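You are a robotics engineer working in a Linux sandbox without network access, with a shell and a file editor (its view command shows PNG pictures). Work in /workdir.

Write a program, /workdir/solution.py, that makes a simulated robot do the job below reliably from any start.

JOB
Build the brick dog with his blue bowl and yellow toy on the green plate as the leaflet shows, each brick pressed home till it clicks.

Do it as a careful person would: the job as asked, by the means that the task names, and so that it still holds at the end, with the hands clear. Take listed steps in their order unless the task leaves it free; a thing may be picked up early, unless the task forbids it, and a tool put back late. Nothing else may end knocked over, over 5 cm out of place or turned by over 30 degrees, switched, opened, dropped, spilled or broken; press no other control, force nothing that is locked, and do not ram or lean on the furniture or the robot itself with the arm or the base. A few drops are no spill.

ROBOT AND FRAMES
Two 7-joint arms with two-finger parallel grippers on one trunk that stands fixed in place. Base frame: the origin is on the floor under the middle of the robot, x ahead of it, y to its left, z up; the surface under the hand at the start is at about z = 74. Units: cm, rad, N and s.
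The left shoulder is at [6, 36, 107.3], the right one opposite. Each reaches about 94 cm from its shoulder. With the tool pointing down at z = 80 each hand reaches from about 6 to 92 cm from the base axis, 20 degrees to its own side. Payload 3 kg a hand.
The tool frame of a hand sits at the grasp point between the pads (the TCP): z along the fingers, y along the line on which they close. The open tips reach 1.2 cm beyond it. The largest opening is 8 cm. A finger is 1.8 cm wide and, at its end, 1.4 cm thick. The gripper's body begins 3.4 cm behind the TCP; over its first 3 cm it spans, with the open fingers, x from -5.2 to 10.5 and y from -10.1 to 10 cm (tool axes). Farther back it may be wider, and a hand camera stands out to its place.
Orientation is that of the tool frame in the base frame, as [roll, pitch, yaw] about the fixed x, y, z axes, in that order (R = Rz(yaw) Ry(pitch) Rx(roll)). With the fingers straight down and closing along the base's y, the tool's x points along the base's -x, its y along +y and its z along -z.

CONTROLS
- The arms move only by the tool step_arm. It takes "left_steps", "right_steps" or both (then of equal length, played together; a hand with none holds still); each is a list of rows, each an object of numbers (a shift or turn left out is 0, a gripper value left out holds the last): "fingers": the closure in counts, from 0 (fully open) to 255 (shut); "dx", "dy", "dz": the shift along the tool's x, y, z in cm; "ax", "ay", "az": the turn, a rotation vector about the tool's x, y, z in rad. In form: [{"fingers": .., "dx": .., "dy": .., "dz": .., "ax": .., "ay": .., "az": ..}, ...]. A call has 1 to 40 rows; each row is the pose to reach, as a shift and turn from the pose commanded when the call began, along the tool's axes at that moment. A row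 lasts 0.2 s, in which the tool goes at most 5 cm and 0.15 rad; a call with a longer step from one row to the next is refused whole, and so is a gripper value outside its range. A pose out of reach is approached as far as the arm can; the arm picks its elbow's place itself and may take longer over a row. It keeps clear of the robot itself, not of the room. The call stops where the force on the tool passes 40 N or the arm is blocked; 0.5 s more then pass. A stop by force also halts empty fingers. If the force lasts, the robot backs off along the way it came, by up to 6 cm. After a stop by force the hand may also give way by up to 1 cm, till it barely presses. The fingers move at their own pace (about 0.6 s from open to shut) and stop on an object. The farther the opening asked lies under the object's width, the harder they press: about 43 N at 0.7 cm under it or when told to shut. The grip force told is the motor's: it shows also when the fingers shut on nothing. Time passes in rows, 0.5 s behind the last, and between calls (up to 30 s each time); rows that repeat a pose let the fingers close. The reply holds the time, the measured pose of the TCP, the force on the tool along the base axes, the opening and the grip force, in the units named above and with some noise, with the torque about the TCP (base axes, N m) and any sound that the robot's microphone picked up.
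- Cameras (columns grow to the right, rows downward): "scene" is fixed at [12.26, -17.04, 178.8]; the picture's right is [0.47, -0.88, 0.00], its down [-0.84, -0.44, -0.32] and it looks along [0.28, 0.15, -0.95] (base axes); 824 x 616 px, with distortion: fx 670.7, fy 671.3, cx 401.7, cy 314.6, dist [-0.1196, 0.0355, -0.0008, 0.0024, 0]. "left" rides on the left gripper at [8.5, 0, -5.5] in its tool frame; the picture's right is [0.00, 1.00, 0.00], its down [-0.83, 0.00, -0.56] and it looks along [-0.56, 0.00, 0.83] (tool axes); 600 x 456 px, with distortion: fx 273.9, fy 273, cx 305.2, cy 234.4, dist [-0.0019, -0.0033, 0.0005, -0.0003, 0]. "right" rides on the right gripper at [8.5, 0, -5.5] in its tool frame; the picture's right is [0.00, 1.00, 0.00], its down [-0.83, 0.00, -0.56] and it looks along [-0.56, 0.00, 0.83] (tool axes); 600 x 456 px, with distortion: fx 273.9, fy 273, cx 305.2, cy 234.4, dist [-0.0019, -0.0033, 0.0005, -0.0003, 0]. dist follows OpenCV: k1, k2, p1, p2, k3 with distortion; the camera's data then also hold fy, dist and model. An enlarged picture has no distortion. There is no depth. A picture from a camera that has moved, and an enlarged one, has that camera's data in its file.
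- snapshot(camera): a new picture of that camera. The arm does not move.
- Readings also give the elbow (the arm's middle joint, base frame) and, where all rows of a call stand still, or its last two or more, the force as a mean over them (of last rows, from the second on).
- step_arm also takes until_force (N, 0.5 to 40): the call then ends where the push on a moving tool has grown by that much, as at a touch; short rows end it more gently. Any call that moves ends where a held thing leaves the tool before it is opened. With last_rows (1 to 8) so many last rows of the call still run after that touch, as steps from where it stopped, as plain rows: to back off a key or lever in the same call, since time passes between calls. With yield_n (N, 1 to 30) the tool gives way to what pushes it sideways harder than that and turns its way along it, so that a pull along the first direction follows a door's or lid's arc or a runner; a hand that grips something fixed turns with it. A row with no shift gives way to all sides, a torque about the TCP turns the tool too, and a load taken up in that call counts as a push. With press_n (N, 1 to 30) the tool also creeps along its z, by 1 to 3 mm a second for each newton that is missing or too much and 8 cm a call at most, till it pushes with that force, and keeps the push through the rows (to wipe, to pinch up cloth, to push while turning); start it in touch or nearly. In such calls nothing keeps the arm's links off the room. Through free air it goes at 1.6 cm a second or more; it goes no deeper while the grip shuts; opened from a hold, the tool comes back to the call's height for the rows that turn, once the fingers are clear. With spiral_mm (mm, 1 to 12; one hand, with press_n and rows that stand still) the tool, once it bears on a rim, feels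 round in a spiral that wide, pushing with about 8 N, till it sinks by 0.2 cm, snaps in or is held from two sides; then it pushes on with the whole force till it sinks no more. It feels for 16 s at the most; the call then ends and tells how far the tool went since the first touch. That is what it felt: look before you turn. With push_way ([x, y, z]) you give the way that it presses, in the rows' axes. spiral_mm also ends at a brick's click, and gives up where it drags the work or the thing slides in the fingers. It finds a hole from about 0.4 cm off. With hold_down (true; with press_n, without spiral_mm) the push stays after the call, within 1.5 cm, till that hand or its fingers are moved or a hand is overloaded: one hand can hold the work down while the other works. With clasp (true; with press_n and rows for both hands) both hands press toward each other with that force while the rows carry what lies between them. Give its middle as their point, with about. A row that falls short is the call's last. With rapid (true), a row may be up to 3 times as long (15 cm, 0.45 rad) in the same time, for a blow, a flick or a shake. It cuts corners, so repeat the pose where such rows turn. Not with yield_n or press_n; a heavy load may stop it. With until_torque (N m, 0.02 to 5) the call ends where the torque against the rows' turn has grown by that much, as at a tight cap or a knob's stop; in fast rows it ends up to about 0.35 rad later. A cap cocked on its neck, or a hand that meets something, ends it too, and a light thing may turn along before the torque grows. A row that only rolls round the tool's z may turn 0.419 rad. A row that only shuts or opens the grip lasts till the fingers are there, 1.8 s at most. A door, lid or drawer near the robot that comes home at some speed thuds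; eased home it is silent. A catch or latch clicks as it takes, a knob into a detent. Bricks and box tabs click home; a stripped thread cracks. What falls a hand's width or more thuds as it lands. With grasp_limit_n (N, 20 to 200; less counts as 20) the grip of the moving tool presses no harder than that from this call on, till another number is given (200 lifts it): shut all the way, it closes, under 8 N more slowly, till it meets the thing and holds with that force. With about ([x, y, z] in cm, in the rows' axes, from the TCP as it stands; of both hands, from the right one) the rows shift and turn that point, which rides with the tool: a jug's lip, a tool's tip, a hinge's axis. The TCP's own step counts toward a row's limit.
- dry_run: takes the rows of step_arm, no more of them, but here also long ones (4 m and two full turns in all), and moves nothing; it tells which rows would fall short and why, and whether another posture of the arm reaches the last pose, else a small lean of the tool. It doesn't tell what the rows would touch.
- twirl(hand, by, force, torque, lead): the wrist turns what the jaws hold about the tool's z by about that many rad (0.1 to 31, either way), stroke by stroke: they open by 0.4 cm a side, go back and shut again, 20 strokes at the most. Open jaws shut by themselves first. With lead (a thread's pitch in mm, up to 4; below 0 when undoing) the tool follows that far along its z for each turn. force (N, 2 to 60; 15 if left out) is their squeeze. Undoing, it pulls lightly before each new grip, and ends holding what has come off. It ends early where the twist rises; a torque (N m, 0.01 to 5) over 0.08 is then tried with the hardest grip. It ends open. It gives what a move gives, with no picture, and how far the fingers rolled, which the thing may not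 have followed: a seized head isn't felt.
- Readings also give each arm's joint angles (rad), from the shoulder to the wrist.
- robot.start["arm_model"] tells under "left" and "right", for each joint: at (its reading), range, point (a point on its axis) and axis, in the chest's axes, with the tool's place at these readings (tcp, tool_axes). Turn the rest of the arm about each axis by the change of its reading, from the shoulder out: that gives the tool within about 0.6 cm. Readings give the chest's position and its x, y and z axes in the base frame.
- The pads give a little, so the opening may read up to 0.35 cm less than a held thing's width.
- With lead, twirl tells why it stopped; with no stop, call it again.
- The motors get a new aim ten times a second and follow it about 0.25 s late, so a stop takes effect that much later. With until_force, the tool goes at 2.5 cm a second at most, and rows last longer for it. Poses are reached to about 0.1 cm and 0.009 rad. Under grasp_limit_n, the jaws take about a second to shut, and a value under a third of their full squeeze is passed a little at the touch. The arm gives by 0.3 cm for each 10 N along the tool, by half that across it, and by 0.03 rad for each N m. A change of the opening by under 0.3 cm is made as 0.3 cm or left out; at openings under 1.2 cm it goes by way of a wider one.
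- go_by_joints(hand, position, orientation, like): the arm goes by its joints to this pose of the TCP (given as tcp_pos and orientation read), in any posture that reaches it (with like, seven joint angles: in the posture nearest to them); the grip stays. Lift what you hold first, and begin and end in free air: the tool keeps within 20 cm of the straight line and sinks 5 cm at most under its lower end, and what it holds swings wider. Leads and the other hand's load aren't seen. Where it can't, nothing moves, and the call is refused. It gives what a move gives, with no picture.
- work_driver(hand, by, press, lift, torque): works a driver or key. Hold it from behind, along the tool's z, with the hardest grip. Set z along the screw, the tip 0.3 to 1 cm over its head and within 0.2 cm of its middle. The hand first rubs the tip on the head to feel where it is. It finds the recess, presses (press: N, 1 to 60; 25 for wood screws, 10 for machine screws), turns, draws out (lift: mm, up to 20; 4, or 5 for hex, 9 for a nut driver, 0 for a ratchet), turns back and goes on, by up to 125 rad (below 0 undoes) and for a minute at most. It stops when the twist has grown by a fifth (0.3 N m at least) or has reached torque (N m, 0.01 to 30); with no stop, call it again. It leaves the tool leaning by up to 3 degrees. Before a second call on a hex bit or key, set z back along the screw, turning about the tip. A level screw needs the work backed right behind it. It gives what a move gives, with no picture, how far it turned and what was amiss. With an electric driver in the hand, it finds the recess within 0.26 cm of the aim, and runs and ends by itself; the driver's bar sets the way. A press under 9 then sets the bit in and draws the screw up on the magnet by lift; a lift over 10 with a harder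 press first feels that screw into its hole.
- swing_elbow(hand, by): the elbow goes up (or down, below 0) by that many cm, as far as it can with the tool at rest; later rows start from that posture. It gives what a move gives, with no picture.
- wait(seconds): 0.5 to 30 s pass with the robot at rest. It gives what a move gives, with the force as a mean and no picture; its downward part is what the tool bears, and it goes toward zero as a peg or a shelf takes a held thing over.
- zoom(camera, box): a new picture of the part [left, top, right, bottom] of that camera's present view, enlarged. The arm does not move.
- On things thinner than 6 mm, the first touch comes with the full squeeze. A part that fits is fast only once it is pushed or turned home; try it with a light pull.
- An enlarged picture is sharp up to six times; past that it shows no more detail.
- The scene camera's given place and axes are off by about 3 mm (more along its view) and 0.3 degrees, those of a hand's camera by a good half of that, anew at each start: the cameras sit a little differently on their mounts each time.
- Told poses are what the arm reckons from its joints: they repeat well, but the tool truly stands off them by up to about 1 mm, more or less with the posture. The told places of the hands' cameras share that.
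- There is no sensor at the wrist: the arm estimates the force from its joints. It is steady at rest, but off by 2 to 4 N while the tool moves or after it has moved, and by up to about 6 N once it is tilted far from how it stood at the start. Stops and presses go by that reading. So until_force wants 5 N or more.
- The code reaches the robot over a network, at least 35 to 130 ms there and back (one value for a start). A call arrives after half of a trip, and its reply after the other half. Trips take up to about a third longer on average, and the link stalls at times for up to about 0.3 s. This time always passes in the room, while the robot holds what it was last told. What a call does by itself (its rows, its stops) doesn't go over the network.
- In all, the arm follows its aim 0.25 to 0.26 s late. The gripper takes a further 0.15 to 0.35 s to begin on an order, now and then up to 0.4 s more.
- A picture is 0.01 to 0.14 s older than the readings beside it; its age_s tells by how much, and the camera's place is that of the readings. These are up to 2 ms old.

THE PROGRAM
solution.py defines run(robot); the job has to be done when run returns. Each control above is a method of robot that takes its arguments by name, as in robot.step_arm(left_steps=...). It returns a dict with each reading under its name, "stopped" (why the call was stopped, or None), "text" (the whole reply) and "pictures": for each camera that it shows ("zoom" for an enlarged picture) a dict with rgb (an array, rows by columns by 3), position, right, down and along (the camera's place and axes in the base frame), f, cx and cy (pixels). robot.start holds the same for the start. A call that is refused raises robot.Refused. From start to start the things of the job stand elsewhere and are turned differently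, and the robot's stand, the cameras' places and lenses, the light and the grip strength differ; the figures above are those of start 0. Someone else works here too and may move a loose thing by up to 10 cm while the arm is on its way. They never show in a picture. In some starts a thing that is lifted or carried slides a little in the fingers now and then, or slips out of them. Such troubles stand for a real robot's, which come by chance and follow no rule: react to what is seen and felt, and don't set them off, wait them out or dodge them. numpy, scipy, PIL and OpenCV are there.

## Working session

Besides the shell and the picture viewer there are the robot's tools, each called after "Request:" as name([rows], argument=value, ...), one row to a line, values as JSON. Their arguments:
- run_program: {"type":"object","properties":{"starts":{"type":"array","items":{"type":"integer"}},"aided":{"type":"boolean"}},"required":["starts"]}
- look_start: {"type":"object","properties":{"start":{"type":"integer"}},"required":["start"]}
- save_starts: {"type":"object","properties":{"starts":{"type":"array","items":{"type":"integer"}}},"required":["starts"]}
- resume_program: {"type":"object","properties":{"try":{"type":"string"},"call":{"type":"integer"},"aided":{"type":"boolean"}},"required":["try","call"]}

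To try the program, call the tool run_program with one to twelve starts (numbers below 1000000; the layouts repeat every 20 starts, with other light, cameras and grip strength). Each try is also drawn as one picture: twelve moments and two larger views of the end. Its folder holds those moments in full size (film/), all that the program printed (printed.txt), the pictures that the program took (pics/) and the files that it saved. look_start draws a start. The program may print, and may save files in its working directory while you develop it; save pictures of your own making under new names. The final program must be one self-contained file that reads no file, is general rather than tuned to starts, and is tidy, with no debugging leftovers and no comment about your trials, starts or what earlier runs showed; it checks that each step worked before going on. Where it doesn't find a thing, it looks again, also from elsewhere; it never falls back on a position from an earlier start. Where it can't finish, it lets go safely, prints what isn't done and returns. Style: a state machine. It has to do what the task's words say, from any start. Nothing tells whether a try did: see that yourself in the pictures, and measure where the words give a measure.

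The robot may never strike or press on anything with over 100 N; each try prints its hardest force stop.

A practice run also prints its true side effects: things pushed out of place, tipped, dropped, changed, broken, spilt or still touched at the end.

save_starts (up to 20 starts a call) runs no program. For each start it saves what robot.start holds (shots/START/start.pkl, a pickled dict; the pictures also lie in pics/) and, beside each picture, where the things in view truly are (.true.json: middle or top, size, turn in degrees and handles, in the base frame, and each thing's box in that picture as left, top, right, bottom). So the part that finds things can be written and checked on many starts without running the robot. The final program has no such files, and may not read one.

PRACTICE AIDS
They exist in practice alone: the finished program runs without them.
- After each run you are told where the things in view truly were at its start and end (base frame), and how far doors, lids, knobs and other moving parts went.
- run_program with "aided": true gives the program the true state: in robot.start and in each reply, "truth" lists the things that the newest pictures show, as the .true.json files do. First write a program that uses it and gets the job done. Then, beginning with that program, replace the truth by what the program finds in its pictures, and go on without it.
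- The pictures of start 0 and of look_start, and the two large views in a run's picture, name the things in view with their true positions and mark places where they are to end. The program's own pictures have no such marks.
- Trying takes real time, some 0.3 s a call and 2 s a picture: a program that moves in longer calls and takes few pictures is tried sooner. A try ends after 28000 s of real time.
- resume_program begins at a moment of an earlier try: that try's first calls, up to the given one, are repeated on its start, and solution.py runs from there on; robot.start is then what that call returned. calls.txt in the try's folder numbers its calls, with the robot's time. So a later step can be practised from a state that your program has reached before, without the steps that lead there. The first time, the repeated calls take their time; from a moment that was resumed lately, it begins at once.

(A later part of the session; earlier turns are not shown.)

```bash
cd /workdir && cat src/i_job.py
```

```text
# ---------------------------------------------------------------- the job

class State(Enum):
    SURVEY = auto()
    CHOOSE = auto()
    SEARCH = auto()
    APPROACH = auto()
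    GRASP = auto()
    CARRY = auto()
    SET_DOWN = auto()
    ALIGN = auto()
    PRESS = auto()
    RESEAT = auto()
    FIRM_UP = auto()
    VERIFY = auto()
    FINISH = auto()
    GIVE_UP = auto()
    DONE = auto()


class SceneChanged(Exception):
    """The plate or the leaflet is not where it was."""


class LoadLost(Exception):
    """The part is no longer in the fingers."""


# Where the left hand surveys the table from, as x, y, z and heading; the right hand stands opposite.
OUTER_VIEWS = ((36, 54, 108, 0.0), (42, 50, 110, -0.5), (34, 58, 106, 0.3))
INNER_VIEWS = ((36, 18, 108, 0.0), (41, 22, 112, 0.3), (33, 24, 106, -0.35))
PATIENCE = 70
HARDEST = 33.0
# How far, along the camera's way, the tries to press a part home stand off the measured seat.
DITHER = (0.0, 0.0, 0.09, -0.09)


class Job:
    def __init__(self, robot):
        self.robot = robot
        self.arms = [Arm(robot, side) for side in SHOULDERS]
        self.room = Room()
        self.arm = self.thing = self.grasp_plan = self.quarter = None
        self.refused, self.loose = [], []
        self.tries = Counter()
        self.trouble = ""

    def run(self):
        state = State.SURVEY
        while state is not State.DONE:
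            self.tries["states"] += 1
            if self.tries["states"] == PATIENCE:
                state = self.fail("too many tries")
            state = self.attend(state)

    def attend(self, state):
        try:
            return getattr(self, state.name.lower())()
        except SceneChanged:
            return State.SURVEY
        except LoadLost:
            print("The part has left the fingers.")
            self.arm.load = None
            return State.SEARCH
        except self.robot.Refused as refusal:
            return State.DONE if state is State.GIVE_UP else self.fail(f"a call was refused: {refusal}")

    def fail(self, trouble):
        self.trouble = trouble
        return State.GIVE_UP

    @property
    def step(self):
        return STEPS[self.room.built]

    # ---- looking

    def tints(self, arm, points=None):
        view = arm.block_hand(arm.view(points))
        self.room.block_surroundings(view)
        return Tints(view, arm.table_tint)

    def look(self, arm):
        """Brings the map up to date with all that the hand's camera shows."""
        tints = self.tints(arm)
        agreement, area = colour_agreement(tints, self.room.model, self.room.built)
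        if area > 40 and agreement < 0.7:
            self.follow_model(arm, tints)
        for patch, scale in self.room.unexplained(tints):
            lump = lump_of(tints.view, patch)
            if patch.sum() > 150 * scale ** 2 or self.room.inset(lump.centre) < 2.5:
                continue
            if tints.view.shows_whole(patch):
                self.examine(arm, lump)
            else:
                self.room.add(lump)
        return tints

    def examine(self, arm, thing):
        """What an enlarged picture shows in the thing's place."""
        around = np.concatenate([thing.outline + shift for shift in 1.5 * circle(4)])
        tints = self.tints(arm, around)
        return self.room.read(tints, tints.view.silhouette(thing.outline) > 0)

    def follow_model(self, arm, tints):
        """Finds the model anew in the hand's present view, enlarged if it is far off."""
        room = self.room
        outline = model_shape(room.built).outline
        fit = find_model(tints, room.built, room.model)
        if fit is not None and tints.view.scale_at(fit.pose[:3, 3]) < 11:
            tints = self.tints(arm, apply(fit.pose, outline * 1.15))
            fit = find_model(tints, room.built)
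        if fit is None:
            raise SceneChanged
        if distance(fit.pose, room.model) > 1 and tints.view.shows(tints.view.project(apply(fit.pose, outline))).mean() < 0.55:
            raise SceneChanged
        room.model = fit.pose

    def measure_load(self, view=None):
        """Finds out how the part sits in the fingers. Tells whether the picture shows that plainly."""
        arm = self.arm
        view = view or arm.view(apply(arm.tool, np.r_[arm.load.outline, arm.load.outline + [0, 0, 0.8]]))
        self.check_grip()
        fit = fit_load(view, arm.load)
        if fit.support > 0.5:
            arm.load = arm.load._replace(pose=inverse(view.tool) @ fit.pose)
        if fit.support > 0.75 and arm.load.ready:
            arm.learn_camera(view, fit.pose, shifted(fit.pose, -arm.load.pose[1, 3] * view.tool[:3, 1]))
        return fit.support > 0.5

    def sight(self):
        """Measures the part and the model in the same pictures. Tells whether both are where they were thought."""
        arm, room = self.arm, self.room
        part = apply(arm.tool, arm.load.outline)
        close = arm.view(np.concatenate([part + shift for shift in 1.5 * circle(4)]))
        if not self.measure_load(close) or not arm.load.ready:
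            return False
        fit = fit_model([arm.block_hand(view) for view in (close, arm.view())], room.built, room.model, 0.2)
        if fit.support < 0.3 or distance(fit.pose, room.model) > 0.45:
            return False
        room.model = fit.pose
        return True

    def check_grip(self):
        if self.arm.opening < 0.5:
            raise LoadLost

    # ---- moving

    def lookout(self, arm, views, round_=0):
        x, y, z, heading = views[round_ % len(views)]
        side = np.sign(arm.shoulder[1])
        return hand_pose((x, side * y, z), side * heading)

    def travel(self, arm, goal, opening=None):
        arrived = arm.travel(goal, self.room, opening)
        if arm.load:
            self.check_grip()
        return arrived

    def take_over(self, arm):
        """Gives the table to one arm; the other waits at its side."""
        for other in self.arms:
            if other is not arm and distance(other.aim, self.lookout(other, OUTER_VIEWS)) > 1:
                self.travel(other, self.lookout(other, OUTER_VIEWS))
        self.arm = arm

    def let_go(self, spare):
        arm = self.arm
        arm.set_fingers(min(8.0, arm.opening + 0.13 + spare))
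        arm.load = None

    # ---- states

    def survey(self):
        """Finds the table, the leaflet, the plate and the loose parts from four places."""
        room, round_ = self.room, self.tries["survey"]
        self.tries["survey"] += 1
        if round_ > 4:
            return self.fail("the green plate is not to be found")
        all_tints = []
        for views in (OUTER_VIEWS, INNER_VIEWS):
            for arm in sorted(self.arms, key=lambda arm: arm is not self.arm):
                self.travel(arm, self.lookout(arm, views, round_))
            for arm in self.arms:
                all_tints.append(Tints(arm.block_hand(arm.view())))
                arm.table_tint = all_tints[-1].table_tint
        plan = Plan(all_tints)
        room.table, leaflet = plan.table(), plan.leaflet()
        room.leaflet = room.leaflet if leaflet is None else leaflet
        for tints in all_tints:
            room.block_surroundings(tints.view)
        tints = max((Tints(tints.view) for tints in all_tints), key=lambda tints: tints.of("green").sum())
        fit = find_model(tints, room.built)
        if fit is None or room.leaflet is None and round_ < 2:
            return State.SURVEY
        room.model = fit.pose
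        nearest = min(self.arms, key=lambda arm: distance(arm.aim, room.model))
        self.follow_model(nearest, self.tints(nearest))
        for arm in self.arms:
            self.look(arm)
        for arm in self.arms:
            self.travel(arm, self.lookout(arm, OUTER_VIEWS))
            self.look(arm)
        return State.CARRY if self.arm and self.arm.load else State.CHOOSE

    def choose(self):
        """Picks the part for the next step, or one that the growing dog would soon shut in."""
        room = self.room
        if room.built == len(STEPS):
            return State.FINISH
        options = [(self.best_grasp(thing), thing) for thing in self.in_the_way()]
        options = [option for option in options if option[0]]
        if not options:
            options = [(self.best_grasp(thing), thing) for thing in room.things if thing.kind == self.step.kind]
            options = [option for option in options if option[0]]
        if not options:
            return State.SEARCH
        self.grasp_plan, self.thing = min(options, key=lambda option: option[0].cost + 0.02 * distance(
            option[1].pose, room.model))
        return State.APPROACH

    def in_the_way(self):
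        """The parts that are easy to take now but will not be once the next part is on the model."""
        room = self.room
        for thing in room.things:
            later = [count for count in range(room.built + 1, len(STEPS)) if STEPS[count].kind == thing.kind]
            if thing.upright and later and thing.kind != self.step.kind and distance(thing.pose, room.model) < 22:
                now, soon, then = (min((grasp.cost for grasp in grasps(room, self.arms, thing, count, True)), default=99)
                                   for count in (room.built, room.built + 1, later[-1]))
                if then > 5 and soon > max(now + 1, 2.5):
                    yield thing

    def best_grasp(self, thing, arms=None):
        room = self.room
        if not thing.upright:
            return None
        for plain in (True, False):
            found = []
            for grasp in grasps(room, arms or self.arms, thing, room.built, plain):
                if not any(grasp.arm is arm and np.abs(offset(tool, grasp.tool) * np.repeat((0.1, 1), 3)).max() < 0.12
                           for arm, tool in self.refused):
                    relay = grasp.load.ready and thing.kind == self.step.kind and not self.can_seat(grasp.arm, grasp.load)
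                    turn = abs(grasp.arm.wrist_turn(grasp.tool) - grasp.arm.wrist_turn(grasp.arm.aim))
                    found.append(grasp._replace(cost=grasp.cost + DETOUR * relay + 0.15 * turn + 0.3 * (grasp.arm is not self.arm)))
                if len(found) > 7:
                    break
            best = min(found, key=lambda grasp: grasp.cost, default=None)
            if best and (best.cost < 5 or not plain):
                return best
        return None

    def can_seat(self, arm, load):
        ways = seatings(self.room, arm, load)
        return bool(ways) and (ways[0][0] < 3.5 or arm is self.builder())

    def builder(self):
        """The arm that gets at the plate best."""
        return min(self.arms, key=lambda arm: abs(np.linalg.norm(self.room.model[:2, 3] - arm.shoulder) - 48))

    def search(self):
        """Looks for the part that is needed: closely at all that is in doubt, and then over the whole table."""
        room = self.room
        self.tries["search"] += 1
        if self.arm:
            self.travel(self.arm, raised(self.arm.aim, max(0, TABLE + 18 - self.arm.aim[2, 3])))
            self.look(self.arm)
        if any(thing.kind == self.step.kind and self.best_grasp(thing) for thing in room.things):
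            return State.CHOOSE
        needed = Counter(step.kind for step in STEPS[room.built:])
        seen = Counter(thing.kind for thing in room.things)
        doubtful = [thing for thing in room.things
                    if not thing.inspected and (not thing.upright or seen[thing.kind] > needed[thing.kind])]
        if not doubtful:
            if self.tries["survey"] > 3:
                return self.fail(f"no {name_of(self.step.kind)} is to be had")
            room.things = []
            return State.SURVEY
        thing = doubtful[0]
        thing.inspected = True
        views = [(arm.strain(tool) + 0.1 * abs(arm.wrist_turn(tool)), index, arm, tool) for index, (arm, tool) in enumerate(
            (arm, hand_pose((*(thing.centre[:2] - 3 * np.array([np.cos(heading), np.sin(heading)])), TABLE + 12), heading))
            for arm in self.arms for heading in np.arange(8) * np.pi / 4)]
        cost, _, arm, tool = min(views)
        if cost < np.inf:
            self.take_over(arm)
            lack = -Relief(room, tool[:3, 3], room.built).gaps(apply(tool, arm.points()), 1.6).min()
            self.travel(arm, raised(tool, max(0, lack + 1)))
            self.look(arm)
            self.examine(arm, thing)
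        return State.SEARCH

    def approach(self):
        """Brings the hand over the part and looks at it closely."""
        plan, thing = self.grasp_plan, self.thing
        self.take_over(plan.arm)
        if not self.travel(plan.arm, raised(plan.tool, HOVER), plan.opening):
            self.refused.append((plan.arm, plan.tool))
            return State.CHOOSE
        self.look(plan.arm)
        found = [other for other in self.examine(plan.arm, thing) if other.kind == thing.kind]
        if not found:
            if thing in self.room.things:
                self.room.things.remove(thing)
            self.refused.append((plan.arm, plan.tool))
            return State.CHOOSE
        self.thing = min(found, key=lambda other: distance(other.pose, thing.pose))
        self.thing.inspected = True
        self.grasp_plan = self.best_grasp(self.thing)
        if self.grasp_plan is None:
            return State.CHOOSE
        change = offset(plan.tool, self.grasp_plan.tool)
        if self.grasp_plan.arm is not plan.arm or np.linalg.norm(change[:3]) > 1.5 or np.linalg.norm(change[3:]) > 0.35:
            return State.APPROACH
        return State.GRASP

    def grasp(self):
        """Goes down on the part, takes it and makes sure that it came along."""
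        arm, plan = self.arm, self.grasp_plan
        if not arm.reaches([raised(plan.tool, 3), plan.tool]):
            self.refused.append((arm, plan.tool))
            return State.CHOOSE
        over = raised(plan.tool, 3)
        arm.play(line(arm.aim, raised(plan.tool, HOVER - 1)) + line(raised(plan.tool, HOVER - 1), over, 1.5), plan.opening)
        arm.feel(plan.tool)
        if distance(arm.tool, plan.tool) > 0.3:
            arm.go(raised(arm.aim, HOVER))
            self.tries["blocked"] += 1
            if self.tries["blocked"] > 1:
                self.refused.append((arm, plan.tool))
            return State.APPROACH
        arm.set_fingers(0.0)
        squared = plan.load._replace(pose=squared_up(plan.load.pose))
        if not squared.width - 0.45 < arm.opening < plan.load.width + 0.1:
            arm.set_fingers(max(plan.opening, min(8, arm.opening + 1)))
            arm.go(raised(plan.tool, HOVER))
            return State.APPROACH
        self.room.things.remove(self.thing)
        arm.load = squared if arm.opening < squared.width else plan.load
        arm.go(raised(plan.tool, 4.0), 1.4)
        return State.CARRY if self.measure_load() else State.SET_DOWN

    def carry(self):
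        """Takes the part over its seat, or to a free spot where it cannot go straight onto the model."""
        arm, room = self.arm, self.room
        self.take_over(arm)
        if arm.load.kind != self.step.kind or not arm.load.ready or not self.can_seat(arm, arm.load):
            return State.SET_DOWN
        self.quarter = seatings(room, arm, arm.load)[0][1]
        if not self.travel(arm, raised(self.seated(), 6.0)):
            return State.CARRY
        tints = self.tints(arm)
        before = room.model
        self.follow_model(arm, tints)
        if distance(before, room.model) > 1.5 or abs(wrap(yaw_of(before) - yaw_of(room.model))) > 0.2:
            self.look(arm)
            return State.CARRY
        seen = inverse(tints.view.pose) @ room.model
        arm.learn_camera(tints.view, room.model, levelled(room.model))
        room.model = tints.view.pose @ seen
        return State.ALIGN

    def seated(self):
        """The tool's pose with the part on its seat."""
        return seat_pose(self.room.model, self.step, self.quarter) @ inverse(self.arm.load.pose)

    def set_down(self):
        arm, room = self.arm, self.room
        tool = free_spot(room, arm, self.builder(), arm.load)
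        if tool is None:
            return self.fail("no free spot on the table")
        if not self.travel(arm, raised(tool, 5.0)):
            return State.SET_DOWN
        self.look(arm)
        self.measure_load()
        spot = free_spot(room, arm, self.builder(), arm.load)
        if spot is None or distance(spot, tool) > 1.5 or np.linalg.norm(offset(spot, tool)[3:]) > 0.3:
            return State.SET_DOWN
        arm.go(raised(spot, 2.8))
        arm.feel(raised(spot, 0.05))
        self.check_grip()
        room.add(part_at(arm.load.kind, levelled(arm.tool @ arm.load.pose)))
        self.let_go(1.6)
        arm.go(raised(arm.aim, HOVER), 2.4)
        return State.CHOOSE

    def align(self):
        """Holds the part just over the studs and measures it against the model."""
        arm, room = self.arm, self.room
        self.tries["align"] += 1
        if not self.measure_load() or not arm.load.ready or self.tries["align"] % 5 == 0:
            return State.SET_DOWN
        goal = shifted(self.seated(), 0.3 * room.model[:3, :3] @ sidestep(room.built) + [0, 0, 1.1])
        if arm.aim[2, 3] > goal[2, 3] + 2.5:
            arm.go(raised(goal, 2.0), 1.2)
        if not arm.feel(goal) or not self.sight():
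            self.check_grip()
            arm.go(raised(arm.aim, 4.0))
            return State.CARRY
        if arm.aim[2, 3] < self.seated()[2, 3] + 0.7:
            arm.go(raised(arm.aim, 1.0))
            return State.ALIGN
        return State.PRESS

    def press(self):
        """Sets the part on its studs and presses it home."""
        seated = moved(self.seated(), (DITHER[self.tries["press"] % len(DITHER)], 0, 0, 0, 0, 0))
        self.tries["press"] += 1
        self.arm.go(raised(seated, 0.7), 0.2)
        return self.release() if self.press_home(seated, self.room.built, STUD_HEIGHT + 0.05) else State.RESEAT

    def press_home(self, home, count, height):
        """Presses down on that step's part, no harder than its studs call for. Tells whether it clicked home."""
        arm = self.arm
        force, clicked, stalls = 2.5 + 3.0 * len(studs_under(count)), False, 0
        while stalls < 2 and not (clicked and height < 0.2):
            if stalls and count != NOSE:
                left = arm.bear_down(home, min(HARDEST, 1.25 * force), height, rocking=0.12)
            else:
                left = arm.bear_down(home, force, height)
            stalls += height - left < 0.06 or left < -0.3
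            height = left
            clicked |= arm.heard("click")
            if arm.heard("pop"):
                self.loose = [SNOUT, NOSE] if count == NOSE else [count]
            if arm.load:
                self.check_grip()
        arm.play([raised(home, height - 0.03)] * 2, pushing=True)
        return (clicked or arm.heard("click")) and height < 0.2

    def release(self):
        self.let_go(RELEASE)
        self.arm.go(raised(self.arm.aim, HOVER), 2.4)
        return State.FIRM_UP if self.loose else State.VERIFY

    def reseat(self):
        """The part stands on the studs. That tells its height, and with it the picture tells its place exactly."""
        arm = self.arm
        plain = self.sight()
        height = arm.tool[2, 3] - self.seated()[2, 3]
        if plain and height < 0.17:
            self.loose = self.loose or [self.room.built]
            return self.release()
        if not plain or self.tries["press"] % len(DITHER) == 0:
            arm.go(raised(arm.aim, 4.0), 1.0)
            return State.SET_DOWN if self.tries["press"] % len(DITHER) == 0 else State.CARRY
        if abs(height - STUD_HEIGHT) < 0.2:
            ray = arm.load.pose[:3, 3] - arm.mount[:3, 3]
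            arm.load = arm.load._replace(pose=shifted(arm.load.pose, 0.6 * ray * (height - STUD_HEIGHT) / ray[2]))
        arm.go(raised(arm.aim, 0.5), 0.25)
        return State.PRESS

    def firm_up(self):
        """Presses with the shut fingertips on a part that has not clicked or has come loose."""
        arm, count = self.arm, self.loose.pop(0)
        top = studs_under(count).mean(0) + [0, 0, STEPS[count].kind.height + STUD_HEIGHT + FINGERTIP]
        home = hand_pose(apply(self.room.model, top), heading_of(arm.aim))
        arm.go(raised(home, HOVER - 2), opening=0.0)
        arm.go(raised(home, 1.0), 1.0)
        self.press_home(home, count, STUD_HEIGHT)
        arm.go(raised(home, HOVER - 2), 2.4)
        if self.loose:
            return State.FIRM_UP
        arm.set_fingers(2 * PITCH + RELEASE)
        return State.VERIFY

    def verify(self):
        """Makes sure that the part has stayed on its seat."""
        arm, room = self.arm, self.room
        tints = self.tints(arm)
        if presence(tints.view, fit_model([tints.view], room.built, room.model, 0.3).pose, room.built) < -0.05:
            print(f"The {name_of(self.step.kind)} has not stayed on.")
            return State.SEARCH
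        print(f"{room.built + 1} of {len(STEPS)}: the {name_of(self.step.kind)} is home.")
        room.built += 1
        self.tries.clear()
        self.refused.clear()
        self.follow_model(arm, tints)
        return State.CHOOSE

    def finish(self):
        self.take_over(None)
        print("The dog, his bowl and his toy are built.")
        return State.DONE

    def give_up(self):
        print(f"Not done, since {self.trouble}. Still to go on: "
              + ", ".join(name_of(step.kind) for step in STEPS[self.room.built:]) + ".")
        arm = self.arm
        for _ in range(3):
            if arm and arm.load:
                self.attend(State.SET_DOWN)
        if arm and arm.load:
            arm.feel(raised(arm.aim, TABLE - arm.aim[2, 3]))
            self.let_go(RELEASE)
            arm.go(raised(arm.aim, HOVER))
        self.take_over(None)
        return State.DONE


def run(robot):
    Job(robot).run()
```

```bash
cd /workdir && cat src/b_shape.py src/c_view.py src/e_model.py
```

```text
# ---------------------------------------------------------------- shapes

def circle(count):
    angles = (np.arange(count) + 0.5) * 2 * np.pi / count
    return np.c_[np.cos(angles), np.sin(angles), np.zeros(count)]


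class Shape:
    """Parts joined to one body, with points along the edges that a camera can see."""

    BOX, HOLE, RING = range(3)

    def __init__(self, parts):
        self.kinds = [kind for kind, _ in parts]
        self.boxes, studs, samples = [], [], []
        for index, (kind, seat) in enumerate(parts):
            size = size_of(kind) - [0, 0, PLAY]
            low = np.asarray(seat) - size * [0.5, 0.5, 0] + [0, 0, PLAY]
            self.boxes.append((low, low + size))
            own = np.array([[(i - (kind.along - 1) / 2) * PITCH, (j - (kind.across - 1) / 2) * PITCH, kind.height]
                            for i in range(kind.along) for j in range(kind.across)]) + seat
            studs.append(own)
            for points, tangents, sort in [*self._box_edges(low, size), *self._stud_edges(own)]:
                samples.append(np.c_[points, tangents, np.tile((index, sort), (len(points), 1))])
        self.studs = np.concatenate(studs)
        samples = np.concatenate(samples)
        self.points, self.tangents = samples[:, :3], samples[:, 3:6]
        self.owner, self.sort = samples[:, 6].astype(int), samples[:, 7].astype(int)
        tops = self.studs[:, None] + circle(8) * STUD_RADIUS + [0, 0, STUD_HEIGHT - 0.02]
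        self.outline = np.concatenate([*(corners_of(*box) for box in self.boxes), tops.reshape(-1, 3)])

    @classmethod
    def _box_edges(cls, low, size):
        for axis, way in enumerate(np.eye(3)):
            count = max(3, int(size[axis] / 0.16))
            run = np.outer((np.arange(count) + 0.5) / count * size[axis], way)
            for corner in np.unique(corners_of(low, low + size * (1 - way)), axis=0):
                yield corner + run, np.tile(way, (count, 1)), cls.BOX

    @classmethod
    def _stud_edges(cls, studs):
        spokes = circle(14)
        tangents = np.tile(np.cross([0, 0, 1], spokes), (len(studs), 1))
        for radius, rounding, sort in ((HOLE_RADIUS, 0, cls.HOLE), (STUD_RADIUS, 0.015, cls.RING)):
            points = studs[:, None] + spokes * radius + [0, 0, STUD_HEIGHT - rounding]
            yield points.reshape(-1, 3), tangents, sort

    def hides(self, points, eye):
        """Which of the points the body hides from the eye; all in the body's frame."""
        rays = eye - points
        rays[np.abs(rays) < 1e-9] = 1e-9
        hidden = np.zeros(len(points), bool)
        for low, high in self.boxes:
            a, b = (low + 0.008 - points) / rays, (high - 0.008 - points) / rays
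            hidden |= np.maximum(np.minimum(a, b).max(1), 0) < np.minimum(np.maximum(a, b).min(1), 1)
        left = np.flatnonzero(~hidden)
        start, ray = points[left, None], rays[left, None]
        a = (self.studs[:, 2] - start[..., 2]) / ray[..., 2]
        b = a + (STUD_HEIGHT - 0.02) / ray[..., 2]
        first, last = np.maximum(np.minimum(a, b), 0), np.minimum(np.maximum(a, b), 1)
        to_stud = self.studs[:, :2] - start[..., :2]
        nearest = np.clip((to_stud * ray[..., :2]).sum(-1) / (ray[..., :2] ** 2).sum(-1), first, last)
        miss = np.linalg.norm(to_stud - nearest[..., None] * ray[..., :2], axis=-1)
        hidden[left] = ((first < last) & (miss < STUD_RADIUS)).any(1)
        return hidden


@lru_cache(maxsize=None)
def part_shape(kind):
    return Shape([(kind, np.zeros(3))])


@lru_cache(maxsize=None)
def model_shape(count):
    """The green plate with the first so many parts on it."""
    return Shape([(step.kind, seat_of(step)) for step in (BASE, *STEPS[:count])])


def finger_boxes(opening):
    """The palm, the pads and the links between them, as boxes in the tool's frame."""
    half = opening / 2
    yield corners_of((-2.5, -10.5, -5.0), (2.6, 10.5, -3.15))
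    for side in (-1, 1):
        yield corners_of((-1.0, side * (half - 0.12), -0.6), (0.95, side * (half + 1.6), 1.22))
        yield corners_of((-1.05, side * (half + 0.6), -1.6), (1.05, side * (half + 2.1), 0.0))
        yield corners_of((-1.15, side * (half + 0.4), -3.4), (1.15, side * (half + 2.8), -1.2))


def box_points(low, high, step=0.7):
    """Points all over the faces of a box."""
    axes = [np.linspace(a, b, int(abs(b - a) / step) + 2) for a, b in zip(low, high)]
    grid = np.stack(np.meshgrid(*axes, indexing="ij"), -1)
    outer = np.ones(grid.shape[:3], bool)
    outer[1:-1, 1:-1, 1:-1] = False
    return grid[outer]


HAND_BODY = np.concatenate([
    box_points((-2.4, -10.3, -7.0), (2.4, 10.3, -3.4)),
    box_points((-3.3, -10.3, -11.0), (3.3, 10.3, -7.0), 1.5),
    box_points((-5.3, -1.9, -8.0), (-2.4, 1.9, -4.0)),
    box_points((2.4, -1.5, -10.0), (10.8, 1.5, -4.3)),
    *(circle(40) * radius + [0, 0, z] for radius, z in ((10.0, -11.0), (10.0, -16.0), (7.0, -22.0))),
])
FINGERTIP = 1.2
FINGER = np.concatenate([
    box_points((-0.9, 0.0, -0.4), (0.9, 1.4, FINGERTIP), 0.45),
    box_points((-0.9, 0.0, -1.1), (0.9, 2.0, -0.7), 0.45),
    box_points((-1.1, 1.0, -3.4), (1.1, 2.6, -1.5)),
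])


def hand_points(opening):
    """Points all over the hand, in the tool's frame."""
    finger = FINGER + [0, opening / 2, 0]
    return np.concatenate([HAND_BODY, finger, finger * [1, -1, 1]])


# ---------------------------------------------------------------- pictures

class View:
    """A picture without distortion, with the pose of its camera and a mask of what is not to be used."""

    def __init__(self, picture, pose):
        rgb = np.ascontiguousarray(picture["rgb"])
        self.focal, self.middle = float(picture["f"]), np.array([picture["cx"], picture["cy"]], float)
        if picture.get("dist") is not None:
            ideal = np.array([[self.focal, 0, self.middle[0]], [0, self.focal, self.middle[1]], [0, 0, 1]])
            lens = ideal.copy()
            lens[1, 1] = picture.get("fy", self.focal)
            maps = cv2.initUndistortRectifyMap(lens, np.asarray(picture["dist"], float), None, ideal,
                                               rgb.shape[1::-1], cv2.CV_32FC1)
            rgb = cv2.remap(rgb, *maps, cv2.INTER_LINEAR, borderMode=cv2.BORDER_REPLICATE)
        self.rgb, self.pose = rgb, pose
        self.size = np.array(rgb.shape[1::-1])
        self.blocked = np.zeros(rgb.shape[:2], np.uint8)
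        self.smooth = cv2.GaussianBlur(rgb.astype(np.float32), (0, 0), 0.9)

    @property
    def eye(self):
        return self.pose[:3, 3]

    def project(self, points):
        local = apply(inverse(self.pose), points)
        return self.middle + self.focal * local[..., :2] / np.maximum(local[..., 2:], 0.5)

    def on_level(self, pixels, z):
        """Where the rays through these pixels meet a level plane."""
        flat = (np.asarray(pixels, float) - self.middle) / self.focal
        rays = np.concatenate([flat, np.ones_like(flat[..., :1])], -1) @ self.pose[:3, :3].T
        return self.eye + rays * (z - self.eye[2]) / np.minimum(rays[..., 2:], -0.02)

    def scale_at(self, point):
        """Pixels to a centimetre at that point."""
        return self.focal / max(1.0, self.depths(point))

    def silhouette(self, points, grow=0):
        mask = np.zeros_like(self.blocked)
        hull = cv2.convexHull(np.clip(self.project(points), -60000, 60000).astype(np.float32))
        hull = np.round(hull * 8).astype(np.int32)
        cv2.fillConvexPoly(mask, hull, 1, shift=3)
        if grow:
            cv2.polylines(mask, [hull], True, 1, 2 * grow + 1, shift=3)
        return mask

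    def depths(self, points):
        return apply(inverse(self.pose), points)[..., 2]

    def silhouette_ahead(self, corners, grow=0):
        """The silhouette of a convex body that may reach behind the camera."""
        depths = self.depths(corners) - 4.0
        ahead, behind = depths > 0, depths <= 0
        shares = depths[ahead, None] / (depths[ahead, None] - depths[behind])
        cuts = corners[ahead, None] + shares[..., None] * (corners[behind] - corners[ahead, None])
        points = np.concatenate([corners[ahead], cuts.reshape(-1, 3)])
        return self.silhouette(points, grow) if len(points) > 2 else np.zeros_like(self.blocked)

    def block(self, points, grow=2):
        self.blocked |= self.silhouette(points, grow)

    def shows(self, pixels, margin=3):
        inside = ((pixels >= margin) & (pixels < self.size - 1 - margin)).all(-1)
        columns, rows = np.moveaxis(np.clip(np.round(pixels), 0, self.size - 1).astype(int), -1, 0)
        return inside & (self.blocked[rows, columns] == 0)

    def shows_whole(self, mask):
        """Whether next to nothing of the patch can be cut off."""
        wider = cv2.dilate(np.pad(np.uint8(mask), 4), np.ones((7, 7), np.uint8))
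        return self.shows(pixels_of(wider > cv2.erode(wider, None)) - 4, 0).mean() > 0.9

    def sample(self, image, pixels):
        return cv2.remap(image, pixels.astype(np.float32), None, cv2.INTER_LINEAR, borderMode=cv2.BORDER_REPLICATE)


def camera_pose(picture):
    pose = np.eye(4)
    axes = np.column_stack([picture["right"], picture["down"], picture["along"]])
    pose[:3, :3] = Rotation.from_matrix(axes).as_matrix()
    pose[:3, 3] = picture["position"]
    return pose


# ---------------------------------------------------------------- fitting a shape to the edges in pictures

Fit = namedtuple("Fit", "pose support count information")


class Edges:
    """The edge points of a shape that one view shows."""

    def __init__(self, view, shape, pose, owners=None, most=1500):
        self.view = view
        chosen = np.flatnonzero(view.shows(view.project(apply(pose, shape.points))))
        if owners is not None:
            chosen = chosen[np.isin(shape.owner[chosen], owners)]
        chosen = chosen[~shape.hides(shape.points[chosen], apply(inverse(pose), view.eye))]
        if len(chosen) > most:
            chosen = chosen[np.linspace(0, len(chosen) - 1, most).astype(int)]
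        self.points, self.tangents = shape.points[chosen], shape.tangents[chosen]
        self.owner, self.sort = shape.owner[chosen], shape.sort[chosen]
        self.scale = view.scale_at(apply(pose, self.points.mean(0))) if len(chosen) else 1.0

    def project(self, pose):
        """The points in the picture and the normals of their edges."""
        pixels = self.view.project(apply(pose, self.points))
        way = self.view.project(apply(pose, self.points + 0.01 * self.tangents)) - pixels
        way /= np.maximum(np.linalg.norm(way, axis=1, keepdims=True), 1e-9)
        return pixels, way[:, ::-1] * [1, -1]

    def slopes(self, pixels, normals, reach):
        """How steeply the colour changes along each normal, from -reach to reach pixels, and the grain there."""
        steps = np.arange(-reach - 1, reach + 2)
        profile = self.view.sample(self.view.smooth, pixels[:, None] + steps[:, None] * normals[:, None])
        return np.linalg.norm(profile[:, 2:] - profile[:, :-2], axis=-1), 2.0 + 0.02 * profile[:, 1:-1].mean(-1)

    def match(self, pixels, normals, width):
        """For each point the distance to the likeliest edge within about that width, and its strength."""
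        reach = int(np.ceil(2.2 * width)) + 1
        slopes, grain = self.slopes(pixels, normals, reach)
        steps = np.arange(-reach + 1, reach)
        inner = slopes[:, 1:-1]
        peaks = inner / grain[:, 1:-1] * ((inner >= slopes[:, :-2]) & (inner > slopes[:, 2:]))
        best = (np.sqrt(peaks) * np.exp(-0.5 * (steps / width) ** 2)).argmax(1)
        rows = np.arange(len(best))
        before, at, after = (slopes[rows, best + k] for k in range(3))
        between = np.clip(0.5 * (before - after) / np.minimum(before - 2 * at + after, -1e-6), -0.5, 0.5)
        strength = peaks[rows, best]
        return steps[best] + between, np.clip((strength - 0.8) / 2.5, 0, 1)

    def jacobian(self, pose, pixels, normals):
        return np.column_stack([
            ((self.view.project(apply(moved(pose, 1e-4 * unit), self.points)) - pixels) * normals).sum(1) / 1e-4
            for unit in np.eye(6)])

    def agreement(self, pose):
        """For each point, from 0 to 1, how plainly the picture has an edge there."""
        tolerance = max(1.0, 0.035 * self.scale)
        miss, strength = self.match(*self.project(pose), 1.5 * tolerance)
        return strength * np.exp(-0.5 * (miss / tolerance) ** 2)


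def fit_edges(views, shape, guess, spread, reach=0.25, prior=None):
    """Moves the shape from the guess till its edges lie on those in the views.

    spread: how far the pose may stand off the prior (the guess by default), along and about its own axes.
    """
    pose, prior = guess, guess if prior is None else prior
    stiffness = np.diag(1 / np.square(spread))
    information, sets = np.zeros((6, 6)), []
    for round_, width in enumerate(np.geomspace(reach, 0.025, 8)):
        if round_ in (0, 4):
            sets = [edges for edges in (Edges(view, shape, pose) for view in views) if len(edges.points) > 10]
        if not sets:
            return Fit(guess, 0.0, 0, information)
        slopes, misses, strengths, widths = [], [], [], []
        for edges in sets:
            pixels, normals = edges.project(pose)
            in_pixels = max(1.2, width * edges.scale)
            miss, strength = edges.match(pixels, normals, in_pixels)
            slopes.append(edges.jacobian(pose, pixels, normals))
            misses.append(miss)
            strengths.append(strength)
            widths.append(np.full(len(miss), in_pixels))
        slopes, misses, strengths, widths = map(np.concatenate, (slopes, misses, strengths, widths))
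        away, change = offset(prior, pose), np.zeros(6)
        for _ in range(4):
            weights = strengths / (1 + ((misses - slopes @ change) / (0.5 * widths)) ** 2) ** 2 / widths ** 2 / 4
            information = slopes.T @ (slopes * weights[:, None])
            change = np.linalg.solve(information + stiffness, slopes.T @ (weights * misses) - stiffness @ away)
        pose = moved(pose, change)
    agreement = np.concatenate([edges.agreement(pose) for edges in sets])
    return Fit(pose, float(agreement.mean()), len(agreement), information)


# ---------------------------------------------------------------- the green plate and what is built on it

def paint_model(view, pose, count):
    """For each pixel the number of the model's part that shows there: 0 for the plate, -1 for none."""
    owners = np.full(view.blocked.shape, -1, np.int8)
    boxes = model_shape(count).boxes
    eye = apply(inverse(pose), view.eye)
    for index in sorted(range(len(boxes)), key=lambda i: (round(boxes[i][0][2], 1), -abs(sum(boxes[i])[0] / 2 - eye[0]))):
        low, high = boxes[index]
        owners[view.silhouette(apply(pose, corners_of(low, high + [0, 0, 0.15]))) > 0] = index
    return owners


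STEP_COLOURS = np.int8([COLOUR_NAMES.index(step.kind.colour) for step in (BASE, *STEPS)])


def colour_agreement(tints, pose, count):
    """How well, from 0 to 1, the view's colours agree with the model in that pose, and on how many cm^2."""
    owners = paint_model(tints.view, pose, count)
    expected = (owners >= 0) & (tints.view.blocked == 0)
    same = expected & (tints.labels == STEP_COLOURS[owners])
    total = (expected | tints.of("green")).sum()
    share = (0.6 * same.sum() + 0.4 * (expected & tints.filled).sum()) / max(1, total)
    return share, total / tints.view.scale_at(pose[:3, 3]) ** 2


def plate_guesses(tints):
    """Poses in which the plate would cover the green that the view shows."""
    green = cv2.morphologyEx(np.uint8(tints.of("green")), cv2.MORPH_OPEN, np.ones((3, 3), np.uint8)) > 0
    green &= largest_patch(cv2.dilate(np.uint8(green), np.ones((15, 15), np.uint8)))
    if green.sum() < 400:
        return
    places = tints.view.on_level(pixels_of(green), TABLE + PLATE)[:, :2]
    middle, extent, angle = cv2.minAreaRect(np.float32(places))
    for quarter in range(4):
        seen = flat_pose(*middle, TABLE, np.radians(angle) + quarter * np.pi / 2)
        spare = (size_of(BASE.kind)[:2] - (extent[::-1] if quarter % 2 else extent)) / 2
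        if spare.min() > -1.5:
            for x in {-spare[0], spare[0]} if abs(spare[0]) > 0.3 else {0}:
                for y in {-spare[1], spare[1]} if abs(spare[1]) > 0.3 else {0}:
                    yield seen @ pose_of((x, y, 0))


def fit_model(views, count, guess, reach):
    return fit_edges(views, model_shape(count), guess, (1, 1, 0.12, 0.004, 0.004, 0.2), reach, levelled(guess))


def find_model(tints, count, known=None):
    """The fit of the model in the view, or None. The studs repeat, so the colours choose among the likely poses."""
    def agreement(pose):
        return colour_agreement(tints, pose, count)[0]

    guesses = sorted(plate_guesses(tints), key=agreement, reverse=True)[:2]
    fits = [] if known is None else [fit_model([tints.view], count, known, 0.3)]
    for guess in guesses:
        if fits and distance(guess, fits[0].pose) < 0.6 and abs(wrap(yaw_of(guess) - yaw_of(fits[0].pose))) < 0.06:
            break
        fits.append(fit_model([tints.view], count, guess, 0.45))
    marks = [agreement(fit.pose) + 0.3 * fit.support for fit in fits]
    if known is not None and distance(fits[0].pose, known) < 0.6:
        marks[0] += 0.02
    best = fits[int(np.argmax(marks))] if fits else None
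    return best if best and best.support > 0.3 and agreement(best.pose) > 0.7 else None


def presence(view, pose, count):
    """How much better, from -1 to 1, the view shows that step's part on the model than what it is to cover."""
    shape = model_shape(count + 1)
    own, bare = Edges(view, shape, pose, [count + 1]), Edges(view, model_shape(count), pose, most=9999)
    covered = shape.hides(bare.points, apply(inverse(pose), view.eye))
    if len(own.points) < 20 or covered.sum() < 20:
        return 0.0
    return float(own.agreement(pose).mean() - bare.agreement(pose)[covered].mean())


def studs_under(count):
    """The studs that that step's part goes onto."""
    step, studs = STEPS[count], model_shape(count).studs
    return studs[(np.abs(studs - seat_of(step)) < size_of(step.kind) * [0.5, 0.5, 0.1]).all(1)]


# ---------------------------------------------------------------- the part in the fingers

class Load(namedtuple("Load", "kind pose")):
    """A part with its pose in the tool's frame."""

    @property
    def outline(self):
        return apply(self.pose, part_shape(self.kind).outline)

    @property
    def width(self):
        return float(np.ptp(self.outline[:, 1]))

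    @property
    def ready(self):
        """Whether it is held upright, by its middle and across the dog, so that it can go straight onto the model."""
        return abs(self.pose[0, 0]) > 0.995 and self.pose[2, 2] < -0.995 and abs(self.pose[0, 3]) < 0.65


def fit_load(view, load):
    """Fits the part in the fingers, where it may have slid or turned."""
    shape, expected = part_shape(load.kind), view.tool @ load.pose

    def best_fit(turn):
        spread = np.repeat((0.25, turn), 3)
        fits = [fit_edges([view], shape, shifted(expected, slide * view.tool[:3, 2]), spread, 0.2)
                for slide in np.arange(-0.9, 1.3, 0.3)]
        best = max(fits, key=lambda fit: fit.support).pose
        return fit_edges([view], shape, best, spread, 0.08, shifted(expected, best[:3, 3] - expected[:3, 3]))

    straight = best_fit(0.005)
    turned = best_fit(0.15) if straight.support < 0.7 else straight
    return turned if turned.support > straight.support + 0.1 else straight
```

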